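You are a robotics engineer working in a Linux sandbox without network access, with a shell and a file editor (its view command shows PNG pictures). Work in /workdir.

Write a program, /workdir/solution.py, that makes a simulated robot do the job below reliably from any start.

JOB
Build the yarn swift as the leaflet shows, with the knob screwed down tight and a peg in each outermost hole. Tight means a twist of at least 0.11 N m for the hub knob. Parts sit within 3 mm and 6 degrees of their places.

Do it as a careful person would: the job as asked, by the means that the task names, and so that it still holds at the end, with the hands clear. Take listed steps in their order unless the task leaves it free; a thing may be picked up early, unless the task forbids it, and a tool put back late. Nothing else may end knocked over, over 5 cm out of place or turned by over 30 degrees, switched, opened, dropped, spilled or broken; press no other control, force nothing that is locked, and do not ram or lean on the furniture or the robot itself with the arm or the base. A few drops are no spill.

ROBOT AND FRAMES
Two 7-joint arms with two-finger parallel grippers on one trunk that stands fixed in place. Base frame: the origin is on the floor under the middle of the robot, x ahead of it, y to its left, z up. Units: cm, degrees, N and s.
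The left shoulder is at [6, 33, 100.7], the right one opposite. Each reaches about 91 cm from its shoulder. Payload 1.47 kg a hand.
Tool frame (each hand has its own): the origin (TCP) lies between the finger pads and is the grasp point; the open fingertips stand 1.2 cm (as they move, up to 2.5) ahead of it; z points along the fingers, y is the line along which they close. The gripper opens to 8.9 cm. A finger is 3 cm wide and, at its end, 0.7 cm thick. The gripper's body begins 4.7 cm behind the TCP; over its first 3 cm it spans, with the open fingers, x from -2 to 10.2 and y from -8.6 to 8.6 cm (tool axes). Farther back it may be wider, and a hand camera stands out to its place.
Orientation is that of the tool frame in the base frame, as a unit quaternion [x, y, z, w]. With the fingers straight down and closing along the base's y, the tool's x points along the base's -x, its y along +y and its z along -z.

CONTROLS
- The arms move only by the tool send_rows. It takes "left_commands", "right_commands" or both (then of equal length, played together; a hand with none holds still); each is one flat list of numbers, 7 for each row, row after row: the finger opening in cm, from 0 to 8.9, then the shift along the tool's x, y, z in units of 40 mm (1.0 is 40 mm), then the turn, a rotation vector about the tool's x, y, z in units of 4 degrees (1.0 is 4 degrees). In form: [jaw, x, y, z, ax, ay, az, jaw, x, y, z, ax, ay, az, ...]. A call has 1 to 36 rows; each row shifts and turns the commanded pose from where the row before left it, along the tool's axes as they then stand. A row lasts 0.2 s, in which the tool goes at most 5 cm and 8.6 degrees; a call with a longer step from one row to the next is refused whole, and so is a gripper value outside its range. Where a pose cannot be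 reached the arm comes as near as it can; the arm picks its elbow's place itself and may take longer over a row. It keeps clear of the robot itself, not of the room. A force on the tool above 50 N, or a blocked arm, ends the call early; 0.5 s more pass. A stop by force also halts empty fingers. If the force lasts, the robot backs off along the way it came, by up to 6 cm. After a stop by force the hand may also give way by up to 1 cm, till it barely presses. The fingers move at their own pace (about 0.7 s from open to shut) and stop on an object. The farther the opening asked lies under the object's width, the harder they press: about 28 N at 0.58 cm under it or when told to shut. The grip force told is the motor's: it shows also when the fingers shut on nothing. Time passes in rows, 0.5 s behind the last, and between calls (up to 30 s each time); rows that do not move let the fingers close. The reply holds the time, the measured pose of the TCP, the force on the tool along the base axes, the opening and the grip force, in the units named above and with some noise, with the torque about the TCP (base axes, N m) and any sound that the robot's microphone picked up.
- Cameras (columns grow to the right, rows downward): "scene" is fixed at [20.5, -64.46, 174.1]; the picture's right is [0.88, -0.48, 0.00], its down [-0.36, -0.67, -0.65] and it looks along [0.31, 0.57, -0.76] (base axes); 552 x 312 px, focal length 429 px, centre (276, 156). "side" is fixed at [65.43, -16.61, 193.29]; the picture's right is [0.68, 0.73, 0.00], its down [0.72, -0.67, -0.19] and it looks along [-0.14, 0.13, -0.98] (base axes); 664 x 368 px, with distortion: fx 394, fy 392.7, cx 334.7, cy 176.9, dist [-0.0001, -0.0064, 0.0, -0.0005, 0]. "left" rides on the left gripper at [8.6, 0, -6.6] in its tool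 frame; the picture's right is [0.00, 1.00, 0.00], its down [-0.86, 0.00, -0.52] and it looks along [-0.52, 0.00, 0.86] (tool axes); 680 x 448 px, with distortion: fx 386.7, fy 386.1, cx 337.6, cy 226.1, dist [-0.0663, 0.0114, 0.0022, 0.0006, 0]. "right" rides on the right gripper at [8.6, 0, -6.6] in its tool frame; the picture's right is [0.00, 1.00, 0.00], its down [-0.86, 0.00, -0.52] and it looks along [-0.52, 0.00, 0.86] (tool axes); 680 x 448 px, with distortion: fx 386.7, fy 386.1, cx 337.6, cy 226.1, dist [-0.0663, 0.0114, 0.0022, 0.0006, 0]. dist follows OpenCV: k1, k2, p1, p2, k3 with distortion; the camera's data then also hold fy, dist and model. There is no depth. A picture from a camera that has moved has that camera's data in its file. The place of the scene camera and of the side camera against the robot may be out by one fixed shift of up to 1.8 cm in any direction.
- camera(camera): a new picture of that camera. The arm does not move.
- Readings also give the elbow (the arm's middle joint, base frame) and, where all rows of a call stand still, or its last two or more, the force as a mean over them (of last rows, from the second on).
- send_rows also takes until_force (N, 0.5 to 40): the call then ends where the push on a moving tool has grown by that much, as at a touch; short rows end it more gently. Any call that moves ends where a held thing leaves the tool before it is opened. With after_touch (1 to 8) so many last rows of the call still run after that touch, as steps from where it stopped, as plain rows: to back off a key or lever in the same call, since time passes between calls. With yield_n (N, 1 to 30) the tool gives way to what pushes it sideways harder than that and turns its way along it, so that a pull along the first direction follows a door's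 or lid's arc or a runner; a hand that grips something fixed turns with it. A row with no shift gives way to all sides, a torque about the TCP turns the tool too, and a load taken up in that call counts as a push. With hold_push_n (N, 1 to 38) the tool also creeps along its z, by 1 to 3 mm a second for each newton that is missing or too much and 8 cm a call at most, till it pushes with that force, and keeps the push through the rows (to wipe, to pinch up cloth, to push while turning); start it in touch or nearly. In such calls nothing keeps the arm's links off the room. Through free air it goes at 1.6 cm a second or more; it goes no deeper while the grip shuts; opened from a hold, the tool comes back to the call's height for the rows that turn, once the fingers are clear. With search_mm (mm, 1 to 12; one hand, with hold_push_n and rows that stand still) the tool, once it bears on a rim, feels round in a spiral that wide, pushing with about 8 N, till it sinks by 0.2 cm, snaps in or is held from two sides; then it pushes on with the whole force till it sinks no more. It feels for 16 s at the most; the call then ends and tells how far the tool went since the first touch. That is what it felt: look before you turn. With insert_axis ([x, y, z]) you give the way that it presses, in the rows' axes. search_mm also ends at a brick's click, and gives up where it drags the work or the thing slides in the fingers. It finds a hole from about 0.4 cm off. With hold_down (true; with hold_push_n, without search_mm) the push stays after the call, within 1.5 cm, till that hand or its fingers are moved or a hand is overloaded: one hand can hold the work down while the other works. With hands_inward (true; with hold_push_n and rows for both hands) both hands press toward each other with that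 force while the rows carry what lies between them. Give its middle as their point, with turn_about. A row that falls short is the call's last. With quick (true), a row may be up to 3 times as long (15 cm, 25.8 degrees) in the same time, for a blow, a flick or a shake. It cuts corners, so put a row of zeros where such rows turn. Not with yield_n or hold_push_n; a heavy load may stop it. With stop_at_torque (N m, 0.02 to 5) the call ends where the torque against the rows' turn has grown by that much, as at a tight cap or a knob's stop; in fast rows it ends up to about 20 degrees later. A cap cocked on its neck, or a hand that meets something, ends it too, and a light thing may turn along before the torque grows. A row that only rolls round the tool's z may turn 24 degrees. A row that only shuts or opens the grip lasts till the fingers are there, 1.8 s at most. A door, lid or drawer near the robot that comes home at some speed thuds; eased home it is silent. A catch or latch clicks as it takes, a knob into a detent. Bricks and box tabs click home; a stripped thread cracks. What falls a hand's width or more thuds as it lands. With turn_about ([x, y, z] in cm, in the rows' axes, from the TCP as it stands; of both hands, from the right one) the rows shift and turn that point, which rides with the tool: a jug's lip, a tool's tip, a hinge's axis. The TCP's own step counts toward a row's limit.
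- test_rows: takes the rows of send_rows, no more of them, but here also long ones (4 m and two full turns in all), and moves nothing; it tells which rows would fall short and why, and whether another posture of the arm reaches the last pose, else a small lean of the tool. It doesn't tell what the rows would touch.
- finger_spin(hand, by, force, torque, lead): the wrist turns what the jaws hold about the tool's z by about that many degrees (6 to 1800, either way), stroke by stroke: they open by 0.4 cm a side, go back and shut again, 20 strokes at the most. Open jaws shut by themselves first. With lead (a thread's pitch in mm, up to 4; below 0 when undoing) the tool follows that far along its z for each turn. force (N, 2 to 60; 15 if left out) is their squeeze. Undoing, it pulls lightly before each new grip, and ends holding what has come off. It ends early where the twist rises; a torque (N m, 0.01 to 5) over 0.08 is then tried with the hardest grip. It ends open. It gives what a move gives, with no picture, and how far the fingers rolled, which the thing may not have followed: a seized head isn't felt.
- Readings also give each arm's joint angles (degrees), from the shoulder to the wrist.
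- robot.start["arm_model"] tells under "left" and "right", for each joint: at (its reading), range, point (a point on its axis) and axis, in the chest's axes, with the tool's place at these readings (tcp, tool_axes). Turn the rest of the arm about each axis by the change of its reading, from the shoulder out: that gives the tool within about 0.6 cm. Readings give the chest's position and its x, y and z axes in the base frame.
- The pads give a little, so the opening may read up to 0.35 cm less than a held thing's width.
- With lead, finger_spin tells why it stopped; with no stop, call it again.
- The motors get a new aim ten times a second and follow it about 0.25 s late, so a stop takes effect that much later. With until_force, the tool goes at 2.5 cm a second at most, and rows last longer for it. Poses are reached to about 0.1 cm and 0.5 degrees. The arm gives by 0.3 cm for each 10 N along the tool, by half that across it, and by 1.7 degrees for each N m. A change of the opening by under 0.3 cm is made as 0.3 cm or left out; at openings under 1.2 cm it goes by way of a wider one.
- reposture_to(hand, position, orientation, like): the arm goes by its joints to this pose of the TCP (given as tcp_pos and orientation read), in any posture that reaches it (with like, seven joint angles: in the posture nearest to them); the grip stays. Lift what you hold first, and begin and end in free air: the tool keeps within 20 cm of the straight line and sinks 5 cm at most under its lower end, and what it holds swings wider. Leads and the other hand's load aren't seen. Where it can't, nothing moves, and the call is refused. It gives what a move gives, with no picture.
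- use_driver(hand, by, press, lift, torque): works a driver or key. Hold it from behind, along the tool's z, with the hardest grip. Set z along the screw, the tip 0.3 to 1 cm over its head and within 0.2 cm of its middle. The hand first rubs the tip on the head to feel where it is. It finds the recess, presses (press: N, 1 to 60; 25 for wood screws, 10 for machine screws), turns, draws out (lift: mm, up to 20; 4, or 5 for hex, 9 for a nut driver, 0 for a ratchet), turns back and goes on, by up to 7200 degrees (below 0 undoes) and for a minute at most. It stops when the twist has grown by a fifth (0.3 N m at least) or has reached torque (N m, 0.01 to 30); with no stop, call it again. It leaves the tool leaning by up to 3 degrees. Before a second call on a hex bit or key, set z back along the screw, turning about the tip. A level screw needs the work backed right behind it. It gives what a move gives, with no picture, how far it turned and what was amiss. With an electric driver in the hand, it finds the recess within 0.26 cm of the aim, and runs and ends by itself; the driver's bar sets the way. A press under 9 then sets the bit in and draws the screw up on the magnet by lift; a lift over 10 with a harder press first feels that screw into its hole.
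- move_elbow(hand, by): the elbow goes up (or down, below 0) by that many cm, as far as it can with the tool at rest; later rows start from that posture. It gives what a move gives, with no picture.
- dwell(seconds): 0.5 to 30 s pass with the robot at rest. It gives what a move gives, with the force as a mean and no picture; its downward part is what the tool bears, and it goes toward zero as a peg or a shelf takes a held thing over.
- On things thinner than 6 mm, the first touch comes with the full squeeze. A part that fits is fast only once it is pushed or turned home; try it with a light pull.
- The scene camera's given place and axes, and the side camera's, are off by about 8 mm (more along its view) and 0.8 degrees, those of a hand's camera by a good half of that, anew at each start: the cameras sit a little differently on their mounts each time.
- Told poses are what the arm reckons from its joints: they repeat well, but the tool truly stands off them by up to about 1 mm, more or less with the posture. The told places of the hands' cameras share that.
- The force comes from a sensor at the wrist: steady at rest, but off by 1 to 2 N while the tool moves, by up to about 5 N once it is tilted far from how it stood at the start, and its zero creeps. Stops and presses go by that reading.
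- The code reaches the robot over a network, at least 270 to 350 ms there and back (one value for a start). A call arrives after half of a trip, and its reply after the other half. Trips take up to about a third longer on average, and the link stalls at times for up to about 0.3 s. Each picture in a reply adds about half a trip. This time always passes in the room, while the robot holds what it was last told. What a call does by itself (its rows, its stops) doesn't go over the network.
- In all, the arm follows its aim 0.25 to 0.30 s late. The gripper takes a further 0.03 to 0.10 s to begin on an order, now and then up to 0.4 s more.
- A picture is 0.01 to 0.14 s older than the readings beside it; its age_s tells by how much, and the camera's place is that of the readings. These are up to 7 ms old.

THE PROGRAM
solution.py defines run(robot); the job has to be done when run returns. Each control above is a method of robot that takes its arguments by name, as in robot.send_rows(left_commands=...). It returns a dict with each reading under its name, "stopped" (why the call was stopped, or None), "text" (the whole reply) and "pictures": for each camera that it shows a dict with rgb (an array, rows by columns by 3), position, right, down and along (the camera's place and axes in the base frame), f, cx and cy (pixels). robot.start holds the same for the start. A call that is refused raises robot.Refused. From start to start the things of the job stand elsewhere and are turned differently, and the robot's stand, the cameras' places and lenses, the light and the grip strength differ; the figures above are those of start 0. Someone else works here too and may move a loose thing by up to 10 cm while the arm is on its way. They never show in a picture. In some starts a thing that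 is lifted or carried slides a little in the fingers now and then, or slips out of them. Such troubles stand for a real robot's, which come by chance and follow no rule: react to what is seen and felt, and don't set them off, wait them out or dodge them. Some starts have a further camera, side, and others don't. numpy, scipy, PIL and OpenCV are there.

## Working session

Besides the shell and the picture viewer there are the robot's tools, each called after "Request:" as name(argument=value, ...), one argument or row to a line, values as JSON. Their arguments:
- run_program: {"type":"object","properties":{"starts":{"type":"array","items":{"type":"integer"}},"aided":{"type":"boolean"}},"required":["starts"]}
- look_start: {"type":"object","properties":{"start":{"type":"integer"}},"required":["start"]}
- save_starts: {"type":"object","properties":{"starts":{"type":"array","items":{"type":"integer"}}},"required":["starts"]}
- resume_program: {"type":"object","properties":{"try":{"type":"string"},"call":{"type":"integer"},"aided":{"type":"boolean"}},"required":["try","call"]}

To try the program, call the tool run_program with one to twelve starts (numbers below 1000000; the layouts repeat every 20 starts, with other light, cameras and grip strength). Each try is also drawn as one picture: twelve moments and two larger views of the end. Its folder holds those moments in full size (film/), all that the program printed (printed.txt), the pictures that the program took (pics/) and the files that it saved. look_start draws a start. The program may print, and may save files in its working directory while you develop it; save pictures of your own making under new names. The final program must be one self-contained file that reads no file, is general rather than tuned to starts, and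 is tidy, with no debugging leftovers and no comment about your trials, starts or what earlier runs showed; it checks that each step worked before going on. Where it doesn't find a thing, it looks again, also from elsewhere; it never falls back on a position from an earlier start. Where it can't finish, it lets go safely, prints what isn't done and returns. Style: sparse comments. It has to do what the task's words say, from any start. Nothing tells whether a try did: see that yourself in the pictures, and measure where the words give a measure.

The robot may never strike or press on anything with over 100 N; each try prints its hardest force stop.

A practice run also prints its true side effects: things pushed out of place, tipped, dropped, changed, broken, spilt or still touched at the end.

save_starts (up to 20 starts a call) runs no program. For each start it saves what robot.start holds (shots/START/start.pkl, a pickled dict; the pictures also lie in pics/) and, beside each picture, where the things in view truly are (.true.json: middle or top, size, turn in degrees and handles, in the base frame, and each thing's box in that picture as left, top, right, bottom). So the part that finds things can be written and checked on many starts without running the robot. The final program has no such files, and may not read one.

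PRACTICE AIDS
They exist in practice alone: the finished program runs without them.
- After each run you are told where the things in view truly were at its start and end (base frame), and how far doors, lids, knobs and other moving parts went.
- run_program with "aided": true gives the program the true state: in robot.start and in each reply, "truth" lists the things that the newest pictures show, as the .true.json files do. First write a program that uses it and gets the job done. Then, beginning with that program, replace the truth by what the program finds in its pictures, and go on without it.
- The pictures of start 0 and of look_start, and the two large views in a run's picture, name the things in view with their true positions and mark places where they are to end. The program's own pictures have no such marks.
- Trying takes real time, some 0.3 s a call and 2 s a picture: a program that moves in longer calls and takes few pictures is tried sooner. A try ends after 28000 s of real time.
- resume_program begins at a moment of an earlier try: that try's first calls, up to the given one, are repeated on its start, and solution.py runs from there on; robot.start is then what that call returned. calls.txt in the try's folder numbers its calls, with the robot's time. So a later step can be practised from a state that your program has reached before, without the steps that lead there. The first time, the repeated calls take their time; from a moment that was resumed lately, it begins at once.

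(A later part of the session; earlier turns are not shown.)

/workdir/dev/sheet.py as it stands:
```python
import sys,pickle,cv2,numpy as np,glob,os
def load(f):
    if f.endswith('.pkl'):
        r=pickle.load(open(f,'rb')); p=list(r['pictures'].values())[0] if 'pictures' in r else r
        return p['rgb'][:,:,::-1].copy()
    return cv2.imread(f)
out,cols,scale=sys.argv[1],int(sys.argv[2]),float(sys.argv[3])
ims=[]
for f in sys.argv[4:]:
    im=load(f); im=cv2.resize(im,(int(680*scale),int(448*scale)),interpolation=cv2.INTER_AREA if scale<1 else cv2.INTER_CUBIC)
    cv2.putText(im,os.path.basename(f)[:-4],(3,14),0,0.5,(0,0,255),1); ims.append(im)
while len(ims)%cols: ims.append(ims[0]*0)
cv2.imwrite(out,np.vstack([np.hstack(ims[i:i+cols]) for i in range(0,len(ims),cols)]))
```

View /workdir/v/a.jpg

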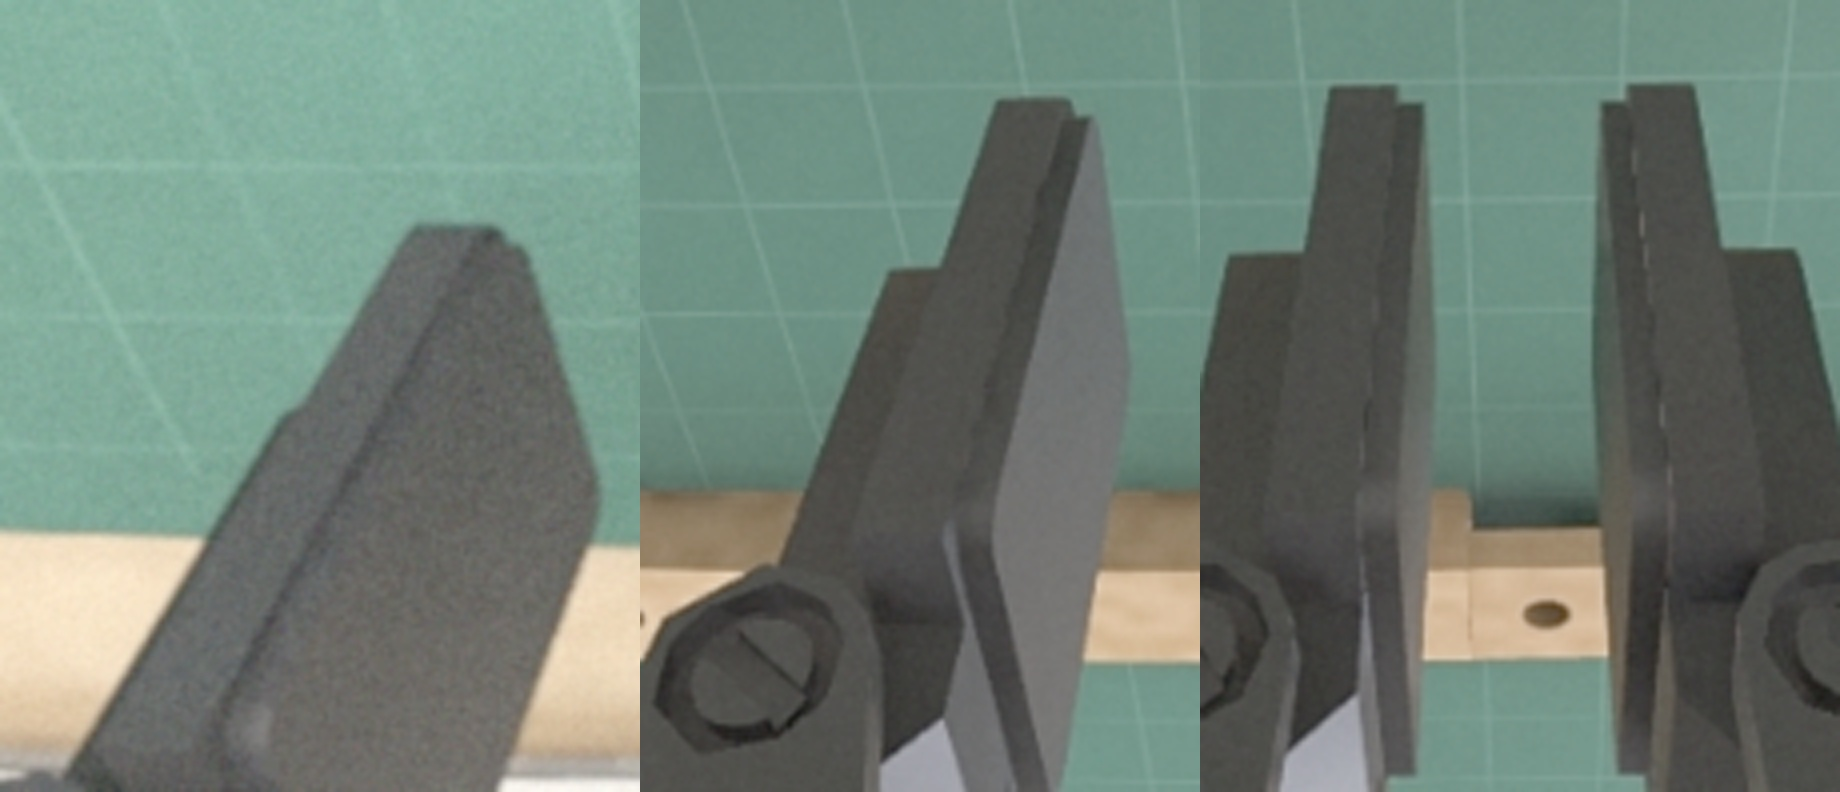

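Request:
run_program(
  starts=[0,1,3,4,5,6,7,8,9,10,11,14],
  aided=true,
)

```text
start 0: the program ran to its end; ended at 80 s after 46 calls; force stops 0; side effects: none; picture: runs/011_start0/film.png
truly, at the start (base frame, cm): swift foot middle [57.8, 19.4, 79.5], turned -76.0 degrees; hub spacer middle [63.2, -34.9, 76.4], turned -149.0 degrees; slip washer middle [47.0, -27.0, 76.3], turned 90.0 degrees; swift arm middle [57.0, 31.0, 76.2], turned -180.0 degrees; swift arm middle [57.0, 39.0, 76.2], turned -180.0 degrees; skein peg middle [56.5, -19.0, 80.1], turned 90.0 degrees; skein peg middle [64.5, -19.0, 80.1], turned 90.0 degrees; skein peg middle [56.5, -27.0, 80.1], turned 90.0 degrees; skein peg middle [64.5, -27.0, 80.1], turned 90.0 degrees; hub knob middle [42.0, -19.0, 76.5], turned 88.0 degrees; swift project board middle [56.5, 6.0, 75.4], turned -90.0 degrees
truly, at the end (base frame, cm): swift foot middle [57.8, 19.4, 79.5], turned -76.0 degrees; hub spacer middle [63.2, -34.9, 76.4], turned -149.0 degrees; slip washer middle [47.0, -27.0, 76.3], turned 90.0 degrees; swift arm middle [57.0, 31.0, 76.2], turned -180.0 degrees; swift arm middle [57.0, 39.0, 76.2], turned -180.0 degrees; skein peg middle [56.5, -19.0, 80.1], turned 90.0 degrees; skein peg middle [64.5, -19.0, 80.1], turned 90.0 degrees; skein peg middle [56.5, -27.0, 80.1], turned 90.0 degrees; skein peg middle [64.5, -27.0, 80.1], turned 90.0 degrees; hub knob middle [42.0, -19.0, 76.5], turned 88.0 degrees; swift project board middle [56.5, 6.0, 75.4], turned -90.0 degrees; yarn swift leaflet middle [90.2, -2.4, 87.3], turned -80.0 degrees

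start 1: the program ran to its end; ended at 85 s after 46 calls; force stops 0; side effects: none; picture: runs/011_start1/film.png
truly, at the start (base frame, cm): swift foot middle [40.1, 9.8, 79.5], turned -134.0 degrees; hub spacer middle [43.8, -20.9, 76.4], turned 132.0 degrees; slip washer middle [35.9, -13.0, 76.3], turned 90.0 degrees; swift arm middle [43.7, 42.0, 76.2], turned -1.0 degrees; swift arm middle [45.8, 53.0, 76.2], turned -180.0 degrees; skein peg middle [45.3, -5.0, 80.1], turned 90.0 degrees; skein peg middle [53.3, -5.0, 80.1], turned 90.0 degrees; skein peg middle [45.4, -13.0, 80.1], turned 90.0 degrees; skein peg middle [53.4, -13.0, 80.1], turned 90.0 degrees; hub knob middle [49.4, 30.9, 76.5], turned -163.0 degrees; swift project board middle [45.3, 20.0, 75.4], turned -90.0 degrees
truly, at the end (base frame, cm): swift foot middle [40.1, 9.8, 79.5], turned -134.0 degrees; hub spacer middle [43.8, -20.9, 76.4], turned 132.0 degrees; slip washer middle [35.9, -13.0, 76.3], turned 90.0 degrees; swift arm middle [43.7, 42.0, 76.2], turned -1.0 degrees; swift arm middle [45.8, 53.0, 76.2], turned -180.0 degrees; skein peg middle [45.3, -5.0, 80.1], turned 90.0 degrees; skein peg middle [53.3, -5.0, 80.1], turned 90.0 degrees; skein peg middle [45.4, -13.0, 80.1], turned 90.0 degrees; skein peg middle [53.4, -13.0, 80.1], turned 90.0 degrees; hub knob middle [49.4, 30.9, 76.5], turned -163.0 degrees; swift project board middle [45.3, 20.0, 75.4], turned -90.0 degrees; yarn swift leaflet middle [80.5, 14.7, 87.3], turned -99.0 degrees

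start 3: the program ran to its end; ended at 73 s after 44 calls; force stops 0; side effects: none; picture: runs/011_start3/film.png
truly, at the start (base frame, cm): swift foot middle [47.7, 14.0, 79.5], turned 9.0 degrees; hub spacer middle [28.3, 19.2, 76.4], turned 84.0 degrees; slip washer middle [31.9, -20.4, 76.3], turned 91.0 degrees; swift arm middle [41.2, 37.8, 76.2], turned -179.0 degrees; swift arm middle [41.1, 45.8, 76.2], turned -179.0 degrees; skein peg middle [41.3, -12.2, 80.1], turned 91.0 degrees; skein peg middle [49.3, -12.1, 80.1], turned 91.0 degrees; skein peg middle [41.4, -20.2, 80.1], turned 91.0 degrees; skein peg middle [49.4, -20.1, 80.1], turned 91.0 degrees; hub knob middle [23.3, -4.3, 76.5], turned 74.0 degrees; swift project board middle [41.0, 12.8, 75.4], turned -89.0 degrees; yarn swift leaflet middle [74.8, 5.8, 87.3], turned -92.0 degrees
truly, at the end (base frame, cm): swift foot middle [47.7, 14.0, 79.5], turned 9.0 degrees; hub spacer middle [28.3, 19.2, 76.4], turned 84.0 degrees; slip washer middle [31.9, -20.4, 76.3], turned 91.0 degrees; swift arm middle [41.2, 37.8, 76.2], turned -179.0 degrees; swift arm middle [41.1, 45.8, 76.2], turned -179.0 degrees; skein peg middle [41.3, -12.2, 80.1], turned 91.0 degrees; skein peg middle [49.3, -12.1, 80.1], turned 91.0 degrees; skein peg middle [41.4, -20.2, 80.1], turned 91.0 degrees; skein peg middle [49.4, -20.1, 80.1], turned 91.0 degrees; hub knob middle [23.3, -4.3, 76.5], turned 74.0 degrees; swift project board middle [41.0, 12.8, 75.4], turned -89.0 degrees; yarn swift leaflet middle [74.8, 5.8, 87.3], turned -92.0 degrees

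start 4: the program ran to its end; ended at 86 s after 48 calls; force stops 0; side effects: none; picture: runs/011_start4/film.png
truly, at the start (base frame, cm): swift foot middle [45.0, 20.5, 79.5], turned -20.0 degrees; hub spacer middle [66.6, 5.5, 76.4], turned -97.0 degrees; slip washer middle [41.6, -20.0, 76.3], turned 90.0 degrees; swift arm middle [51.1, 38.1, 76.2], turned -180.0 degrees; swift arm middle [51.1, 46.1, 76.2], turned -180.0 degrees; skein peg middle [51.0, -11.9, 80.1], turned 90.0 degrees; skein peg middle [59.0, -11.8, 80.1], turned 90.0 degrees; skein peg middle [51.1, -19.9, 80.1], turned 90.0 degrees; skein peg middle [59.1, -19.8, 80.1], turned 90.0 degrees; hub knob middle [65.2, -11.1, 76.5], turned 142.0 degrees; swift project board middle [50.8, 13.1, 75.4], turned -90.0 degrees; yarn swift leaflet middle [86.1, 3.9, 87.3], turned -83.0 degrees
truly, at the end (base frame, cm): swift foot middle [45.0, 20.5, 79.5], turned -20.0 degrees; hub spacer middle [66.6, 5.5, 76.4], turned -97.0 degrees; slip washer middle [41.6, -20.0, 76.3], turned 90.0 degrees; swift arm middle [51.1, 38.1, 76.2], turned -180.0 degrees; swift arm middle [51.1, 46.1, 76.2], turned -180.0 degrees; skein peg middle [51.0, -11.9, 80.1], turned 90.0 degrees; skein peg middle [59.0, -11.8, 80.1], turned 90.0 degrees; skein peg middle [51.1, -19.9, 80.1], turned 90.0 degrees; skein peg middle [59.1, -19.8, 80.1], turned 90.0 degrees; hub knob middle [65.2, -11.1, 76.5], turned 142.0 degrees; swift project board middle [50.8, 13.1, 75.4], turned -90.0 degrees; yarn swift leaflet middle [86.1, 3.9, 87.3], turned -83.0 degrees

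start 5: the program ran to its end; ended at 73 s after 44 calls; force stops 0; side effects: none; picture: runs/011_start5/film.png
truly, at the start (base frame, cm): swift foot middle [29.6, 10.3, 79.5], turned 95.0 degrees; hub spacer middle [31.4, -7.9, 76.4], turned -174.0 degrees; slip washer middle [31.9, -30.4, 76.3], turned 90.0 degrees; swift arm middle [38.7, 26.2, 76.2], turned 13.0 degrees; swift arm middle [41.7, 35.6, 76.2], turned -180.0 degrees; skein peg middle [41.3, -22.4, 80.1], turned 90.0 degrees; skein peg middle [49.3, -22.4, 80.1], turned 90.0 degrees; skein peg middle [41.4, -30.4, 80.1], turned 90.0 degrees; skein peg middle [49.4, -30.4, 80.1], turned 90.0 degrees; hub knob middle [46.6, -37.0, 76.5], turned -55.0 degrees; swift project board middle [41.3, 2.6, 75.4], turned -90.0 degrees; yarn swift leaflet middle [76.2, -5.3, 87.3], turned -82.0 degrees
truly, at the end (base frame, cm): swift foot middle [29.6, 10.3, 79.5], turned 95.0 degrees; hub spacer middle [31.4, -7.9, 76.4], turned -174.0 degrees; slip washer middle [31.9, -30.4, 76.3], turned 90.0 degrees; swift arm middle [38.7, 26.2, 76.2], turned 13.0 degrees; swift arm middle [41.7, 35.6, 76.2], turned -180.0 degrees; skein peg middle [41.3, -22.4, 80.1], turned 90.0 degrees; skein peg middle [49.3, -22.4, 80.1], turned 90.0 degrees; skein peg middle [41.4, -30.4, 80.1], turned 90.0 degrees; skein peg middle [49.4, -30.4, 80.1], turned 90.0 degrees; hub knob middle [46.6, -37.0, 76.5], turned -55.0 degrees; swift project board middle [41.3, 2.6, 75.4], turned -90.0 degrees; yarn swift leaflet middle [76.2, -5.3, 87.3], turned -82.0 degrees

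start 6: the program ran to its end; ended at 76 s after 44 calls; force stops 0; side effects: none; picture: runs/011_start6/film.png
truly, at the start (base frame, cm): swift foot middle [52.4, -4.9, 79.5], turned -87.0 degrees; hub spacer middle [50.5, -37.4, 76.4], turned -102.0 degrees; slip washer middle [41.6, -32.3, 76.3], turned 90.0 degrees; swift arm middle [51.7, 25.7, 76.2], turned 180.0 degrees; swift arm middle [51.7, 33.7, 76.2], turned 180.0 degrees; skein peg middle [51.1, -24.3, 80.1], turned 90.0 degrees; skein peg middle [59.1, -24.3, 80.1], turned 90.0 degrees; skein peg middle [51.1, -32.3, 80.1], turned 90.0 degrees; skein peg middle [59.1, -32.3, 80.1], turned 90.0 degrees; hub knob middle [38.8, 9.5, 76.5], turned -130.0 degrees; swift project board middle [51.1, 0.7, 75.4], turned -90.0 degrees
truly, at the end (base frame, cm): swift foot middle [52.4, -4.9, 79.5], turned -87.0 degrees; hub spacer middle [50.5, -37.4, 76.4], turned -102.0 degrees; slip washer middle [41.6, -32.3, 76.3], turned 90.0 degrees; swift arm middle [51.7, 25.7, 76.2], turned 180.0 degrees; swift arm middle [51.7, 33.7, 76.2], turned 180.0 degrees; skein peg middle [51.1, -24.3, 80.1], turned 90.0 degrees; skein peg middle [59.1, -24.3, 80.1], turned 90.0 degrees; skein peg middle [51.1, -32.3, 80.1], turned 90.0 degrees; skein peg middle [59.1, -32.3, 80.1], turned 90.0 degrees; hub knob middle [38.8, 9.5, 76.5], turned -130.0 degrees; swift project board middle [51.1, 0.7, 75.4], turned -90.0 degrees

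start 7: the program ran to its end; ended at 78 s after 44 calls; force stops 0; side effects: none; picture: runs/011_start7/film.png
truly, at the start (base frame, cm): swift foot middle [58.0, -0.6, 79.5], turned -9.0 degrees; hub spacer middle [38.1, 20.5, 76.4], turned 167.0 degrees; slip washer middle [41.7, -19.5, 76.3], turned 91.0 degrees; swift arm middle [49.2, 30.4, 76.2], turned -14.0 degrees; swift arm middle [50.8, 46.6, 76.2], turned -179.0 degrees; skein peg middle [51.1, -11.4, 80.1], turned 91.0 degrees; skein peg middle [59.1, -11.3, 80.1], turned 91.0 degrees; skein peg middle [51.2, -19.4, 80.1], turned 91.0 degrees; skein peg middle [59.2, -19.3, 80.1], turned 91.0 degrees; hub knob middle [54.2, -23.8, 76.5], turned 149.0 degrees; swift project board middle [50.8, 13.6, 75.4], turned -89.0 degrees; yarn swift leaflet middle [83.9, 24.6, 87.3], turned -83.0 degrees
truly, at the end (base frame, cm): swift foot middle [58.0, -0.6, 79.5], turned -9.0 degrees; hub spacer middle [38.1, 20.5, 76.4], turned 167.0 degrees; slip washer middle [41.7, -19.5, 76.3], turned 91.0 degrees; swift arm middle [49.2, 30.4, 76.2], turned -14.0 degrees; swift arm middle [50.8, 46.6, 76.2], turned -179.0 degrees; skein peg middle [51.1, -11.4, 80.1], turned 91.0 degrees; skein peg middle [59.1, -11.3, 80.1], turned 91.0 degrees; skein peg middle [51.2, -19.4, 80.1], turned 91.0 degrees; skein peg middle [59.2, -19.3, 80.1], turned 91.0 degrees; hub knob middle [54.2, -23.8, 76.5], turned 149.0 degrees; swift project board middle [50.8, 13.6, 75.4], turned -89.0 degrees

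start 8: the program ran to its end; ended at 75 s after 44 calls; force stops 0; side effects: none; picture: runs/011_start8/film.png
truly, at the start (base frame, cm): swift foot middle [45.5, 17.7, 79.5], turned -118.0 degrees; hub spacer middle [53.1, -5.2, 76.4], turned -86.0 degrees; slip washer middle [46.4, -21.1, 76.3], turned 89.0 degrees; swift arm middle [63.3, 37.0, 76.2], turned 2.0 degrees; swift arm middle [57.1, 44.8, 76.2], turned 179.0 degrees; skein peg middle [56.0, -13.2, 80.1], turned 89.0 degrees; skein peg middle [64.0, -13.3, 80.1], turned 89.0 degrees; skein peg middle [55.9, -21.2, 80.1], turned 89.0 degrees; skein peg middle [63.9, -21.3, 80.1], turned 89.0 degrees; hub knob middle [59.0, -27.9, 76.5], turned -126.0 degrees; swift project board middle [56.2, 11.8, 75.4], turned -91.0 degrees
truly, at the end (base frame, cm): swift foot middle [45.5, 17.7, 79.5], turned -118.0 degrees; hub spacer middle [53.1, -5.2, 76.4], turned -86.0 degrees; slip washer middle [46.4, -21.1, 76.3], turned 89.0 degrees; swift arm middle [63.3, 37.0, 76.2], turned 2.0 degrees; swift arm middle [57.1, 44.8, 76.2], turned 179.0 degrees; skein peg middle [56.0, -13.2, 80.1], turned 89.0 degrees; skein peg middle [64.0, -13.3, 80.1], turned 89.0 degrees; skein peg middle [55.9, -21.2, 80.1], turned 89.0 degrees; skein peg middle [63.9, -21.3, 80.1], turned 89.0 degrees; hub knob middle [59.0, -27.9, 76.5], turned -126.0 degrees; swift project board middle [56.2, 11.8, 75.4], turned -91.0 degrees; yarn swift leaflet middle [91.4, 10.3, 87.3], turned -80.0 degrees

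start 9: the program ran to its end; ended at 81 s after 46 calls; force stops 0; side effects: none; picture: runs/011_start9/film.png
truly, at the start (base frame, cm): swift foot middle [42.7, 26.8, 79.5], turned 126.0 degrees; hub spacer middle [33.4, 11.4, 76.4], turned -72.0 degrees; slip washer middle [32.0, -17.0, 76.3], turned 90.0 degrees; swift arm middle [42.0, 41.0, 76.2], turned -180.0 degrees; swift arm middle [42.0, 49.0, 76.2], turned -180.0 degrees; skein peg middle [41.5, -9.0, 80.1], turned 90.0 degrees; skein peg middle [49.5, -9.0, 80.1], turned 90.0 degrees; skein peg middle [41.5, -17.0, 80.1], turned 90.0 degrees; skein peg middle [49.5, -17.0, 80.1], turned 90.0 degrees; hub knob middle [55.4, -19.0, 76.5], turned -84.0 degrees; swift project board middle [41.5, 16.0, 75.4], turned -90.0 degrees
truly, at the end (base frame, cm): swift foot middle [51.8, 27.6, 79.5], turned 126.0 degrees; hub spacer middle [33.4, 11.4, 76.4], turned -72.0 degrees; slip washer middle [32.0, -17.0, 76.3], turned 90.0 degrees; swift arm middle [42.0, 41.0, 76.2], turned -180.0 degrees; swift arm middle [42.0, 49.0, 76.2], turned -180.0 degrees; skein peg middle [41.5, -9.0, 80.1], turned 90.0 degrees; skein peg middle [49.5, -9.0, 80.1], turned 90.0 degrees; skein peg middle [41.5, -17.0, 80.1], turned 90.0 degrees; skein peg middle [49.5, -17.0, 80.1], turned 90.0 degrees; hub knob middle [55.4, -19.0, 76.5], turned -84.0 degrees; swift project board middle [41.5, 16.0, 75.4], turned -90.0 degrees; yarn swift leaflet middle [76.3, 10.3, 87.3], turned -91.0 degrees

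start 10: the program ran to its end; ended at 80 s after 44 calls; force stops 0; side effects: none; picture: runs/011_start10/film.png
truly, at the start (base frame, cm): swift foot middle [48.1, 8.3, 79.5], turned 137.0 degrees; hub spacer middle [61.5, -0.9, 76.4], turned -156.0 degrees; slip washer middle [47.3, -22.3, 76.3], turned 90.0 degrees; swift arm middle [56.3, 28.2, 76.2], turned -164.0 degrees; swift arm middle [56.7, 43.8, 76.2], turned -180.0 degrees; skein peg middle [56.7, -14.2, 80.1], turned 90.0 degrees; skein peg middle [64.7, -14.1, 80.1], turned 90.0 degrees; skein peg middle [56.8, -22.2, 80.1], turned 90.0 degrees; skein peg middle [64.8, -22.1, 80.1], turned 90.0 degrees; hub knob middle [59.7, -28.4, 76.5], turned -92.0 degrees; swift project board middle [56.5, 10.8, 75.4], turned -90.0 degrees
truly, at the end (base frame, cm): swift foot middle [48.1, 8.3, 79.5], turned 137.0 degrees; hub spacer middle [61.5, -0.9, 76.4], turned -156.0 degrees; slip washer middle [47.3, -22.3, 76.3], turned 90.0 degrees; swift arm middle [56.3, 28.2, 76.2], turned -164.0 degrees; swift arm middle [56.7, 43.8, 76.2], turned -180.0 degrees; skein peg middle [56.7, -14.2, 80.1], turned 90.0 degrees; skein peg middle [64.7, -14.1, 80.1], turned 90.0 degrees; skein peg middle [56.8, -22.2, 80.1], turned 90.0 degrees; skein peg middle [64.8, -22.1, 80.1], turned 90.0 degrees; hub knob middle [59.7, -28.4, 76.5], turned -92.0 degrees; swift project board middle [56.5, 10.8, 75.4], turned -90.0 degrees; yarn swift leaflet middle [88.5, 2.5, 87.3], turned -91.0 degrees

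start 11: the program ran to its end; ended at 82 s after 46 calls; force stops 0; side effects: none; picture: runs/011_start11/film.png
truly, at the start (base frame, cm): swift foot middle [32.3, 28.9, 79.5], turned 169.0 degrees; hub spacer middle [30.2, -4.1, 76.4], turned 63.0 degrees; slip washer middle [31.7, -18.4, 76.3], turned 90.0 degrees; swift arm middle [41.5, 39.6, 76.2], turned -180.0 degrees; swift arm middle [41.5, 47.6, 76.2], turned -180.0 degrees; skein peg middle [41.2, -10.4, 80.1], turned 90.0 degrees; skein peg middle [49.2, -10.4, 80.1], turned 90.0 degrees; skein peg middle [41.2, -18.4, 80.1], turned 90.0 degrees; skein peg middle [49.2, -18.4, 80.1], turned 90.0 degrees; hub knob middle [47.1, -27.5, 76.5], turned 61.0 degrees; swift project board middle [41.1, 14.6, 75.4], turned -90.0 degrees; yarn swift leaflet middle [74.3, 17.0, 87.3], turned -96.0 degrees
truly, at the end (base frame, cm): swift foot middle [32.3, 28.9, 79.5], turned 169.0 degrees; hub spacer middle [30.2, -4.1, 76.4], turned 63.0 degrees; slip washer middle [31.7, -18.4, 76.3], turned 90.0 degrees; swift arm middle [41.5, 39.6, 76.2], turned -180.0 degrees; swift arm middle [41.5, 47.6, 76.2], turned -180.0 degrees; skein peg middle [41.2, -10.4, 80.1], turned 90.0 degrees; skein peg middle [49.2, -10.4, 80.1], turned 90.0 degrees; skein peg middle [41.2, -18.4, 80.1], turned 90.0 degrees; skein peg middle [49.2, -18.4, 80.1], turned 90.0 degrees; hub knob middle [47.1, -27.5, 76.5], turned 61.0 degrees; swift project board middle [41.1, 14.6, 75.4], turned -90.0 degrees; yarn swift leaflet middle [74.3, 17.0, 87.3], turned -96.0 degrees

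start 14: the program ran to its end; ended at 57 s after 46 calls; force stops 0; side effects: none; picture: runs/011_start14/film.png
truly, at the start (base frame, cm): swift foot middle [51.5, 24.6, 79.5], turned -139.0 degrees; hub spacer middle [30.7, 26.5, 76.4], turned 122.0 degrees; slip washer middle [32.1, -16.3, 76.3], turned 90.0 degrees; swift arm middle [42.1, 41.7, 76.2], turned -180.0 degrees; swift arm middle [42.1, 49.7, 76.2], turned -180.0 degrees; skein peg middle [41.6, -8.3, 80.1], turned 90.0 degrees; skein peg middle [49.6, -8.3, 80.1], turned 90.0 degrees; skein peg middle [41.6, -16.3, 80.1], turned 90.0 degrees; skein peg middle [49.6, -16.3, 80.1], turned 90.0 degrees; hub knob middle [32.0, 6.5, 76.5], turned 27.0 degrees; swift project board middle [41.6, 16.7, 75.4], turned -90.0 degrees; yarn swift leaflet middle [75.4, 7.6, 87.3], turned -80.0 degrees
truly, at the end (base frame, cm): swift foot middle [51.5, 24.6, 79.5], turned -139.0 degrees; hub spacer middle [30.7, 26.5, 76.4], turned 122.0 degrees; slip washer middle [32.1, -16.3, 76.3], turned 90.0 degrees; swift arm middle [42.1, 41.7, 76.2], turned -180.0 degrees; swift arm middle [42.1, 49.7, 76.2], turned -180.0 degrees; skein peg middle [41.6, -8.3, 80.1], turned 90.0 degrees; skein peg middle [49.6, -8.3, 80.1], turned 90.0 degrees; skein peg middle [41.6, -16.3, 80.1], turned 90.0 degrees; skein peg middle [49.6, -16.3, 80.1], turned 90.0 degrees; hub knob middle [32.0, 6.5, 76.5], turned 27.0 degrees; swift project board middle [41.6, 16.7, 75.4], turned -90.0 degrees; yarn swift leaflet middle [75.4, 7.6, 87.3], turned -80.0 degrees
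```

```bash
cd /workdir
rm -f v/a.jpg; python3 dev/sheet.py v/a.jpg 4 0.65 runs/011_start{0,3,8,14}/shot_0[3-6]*
```

```text
(no output)
```

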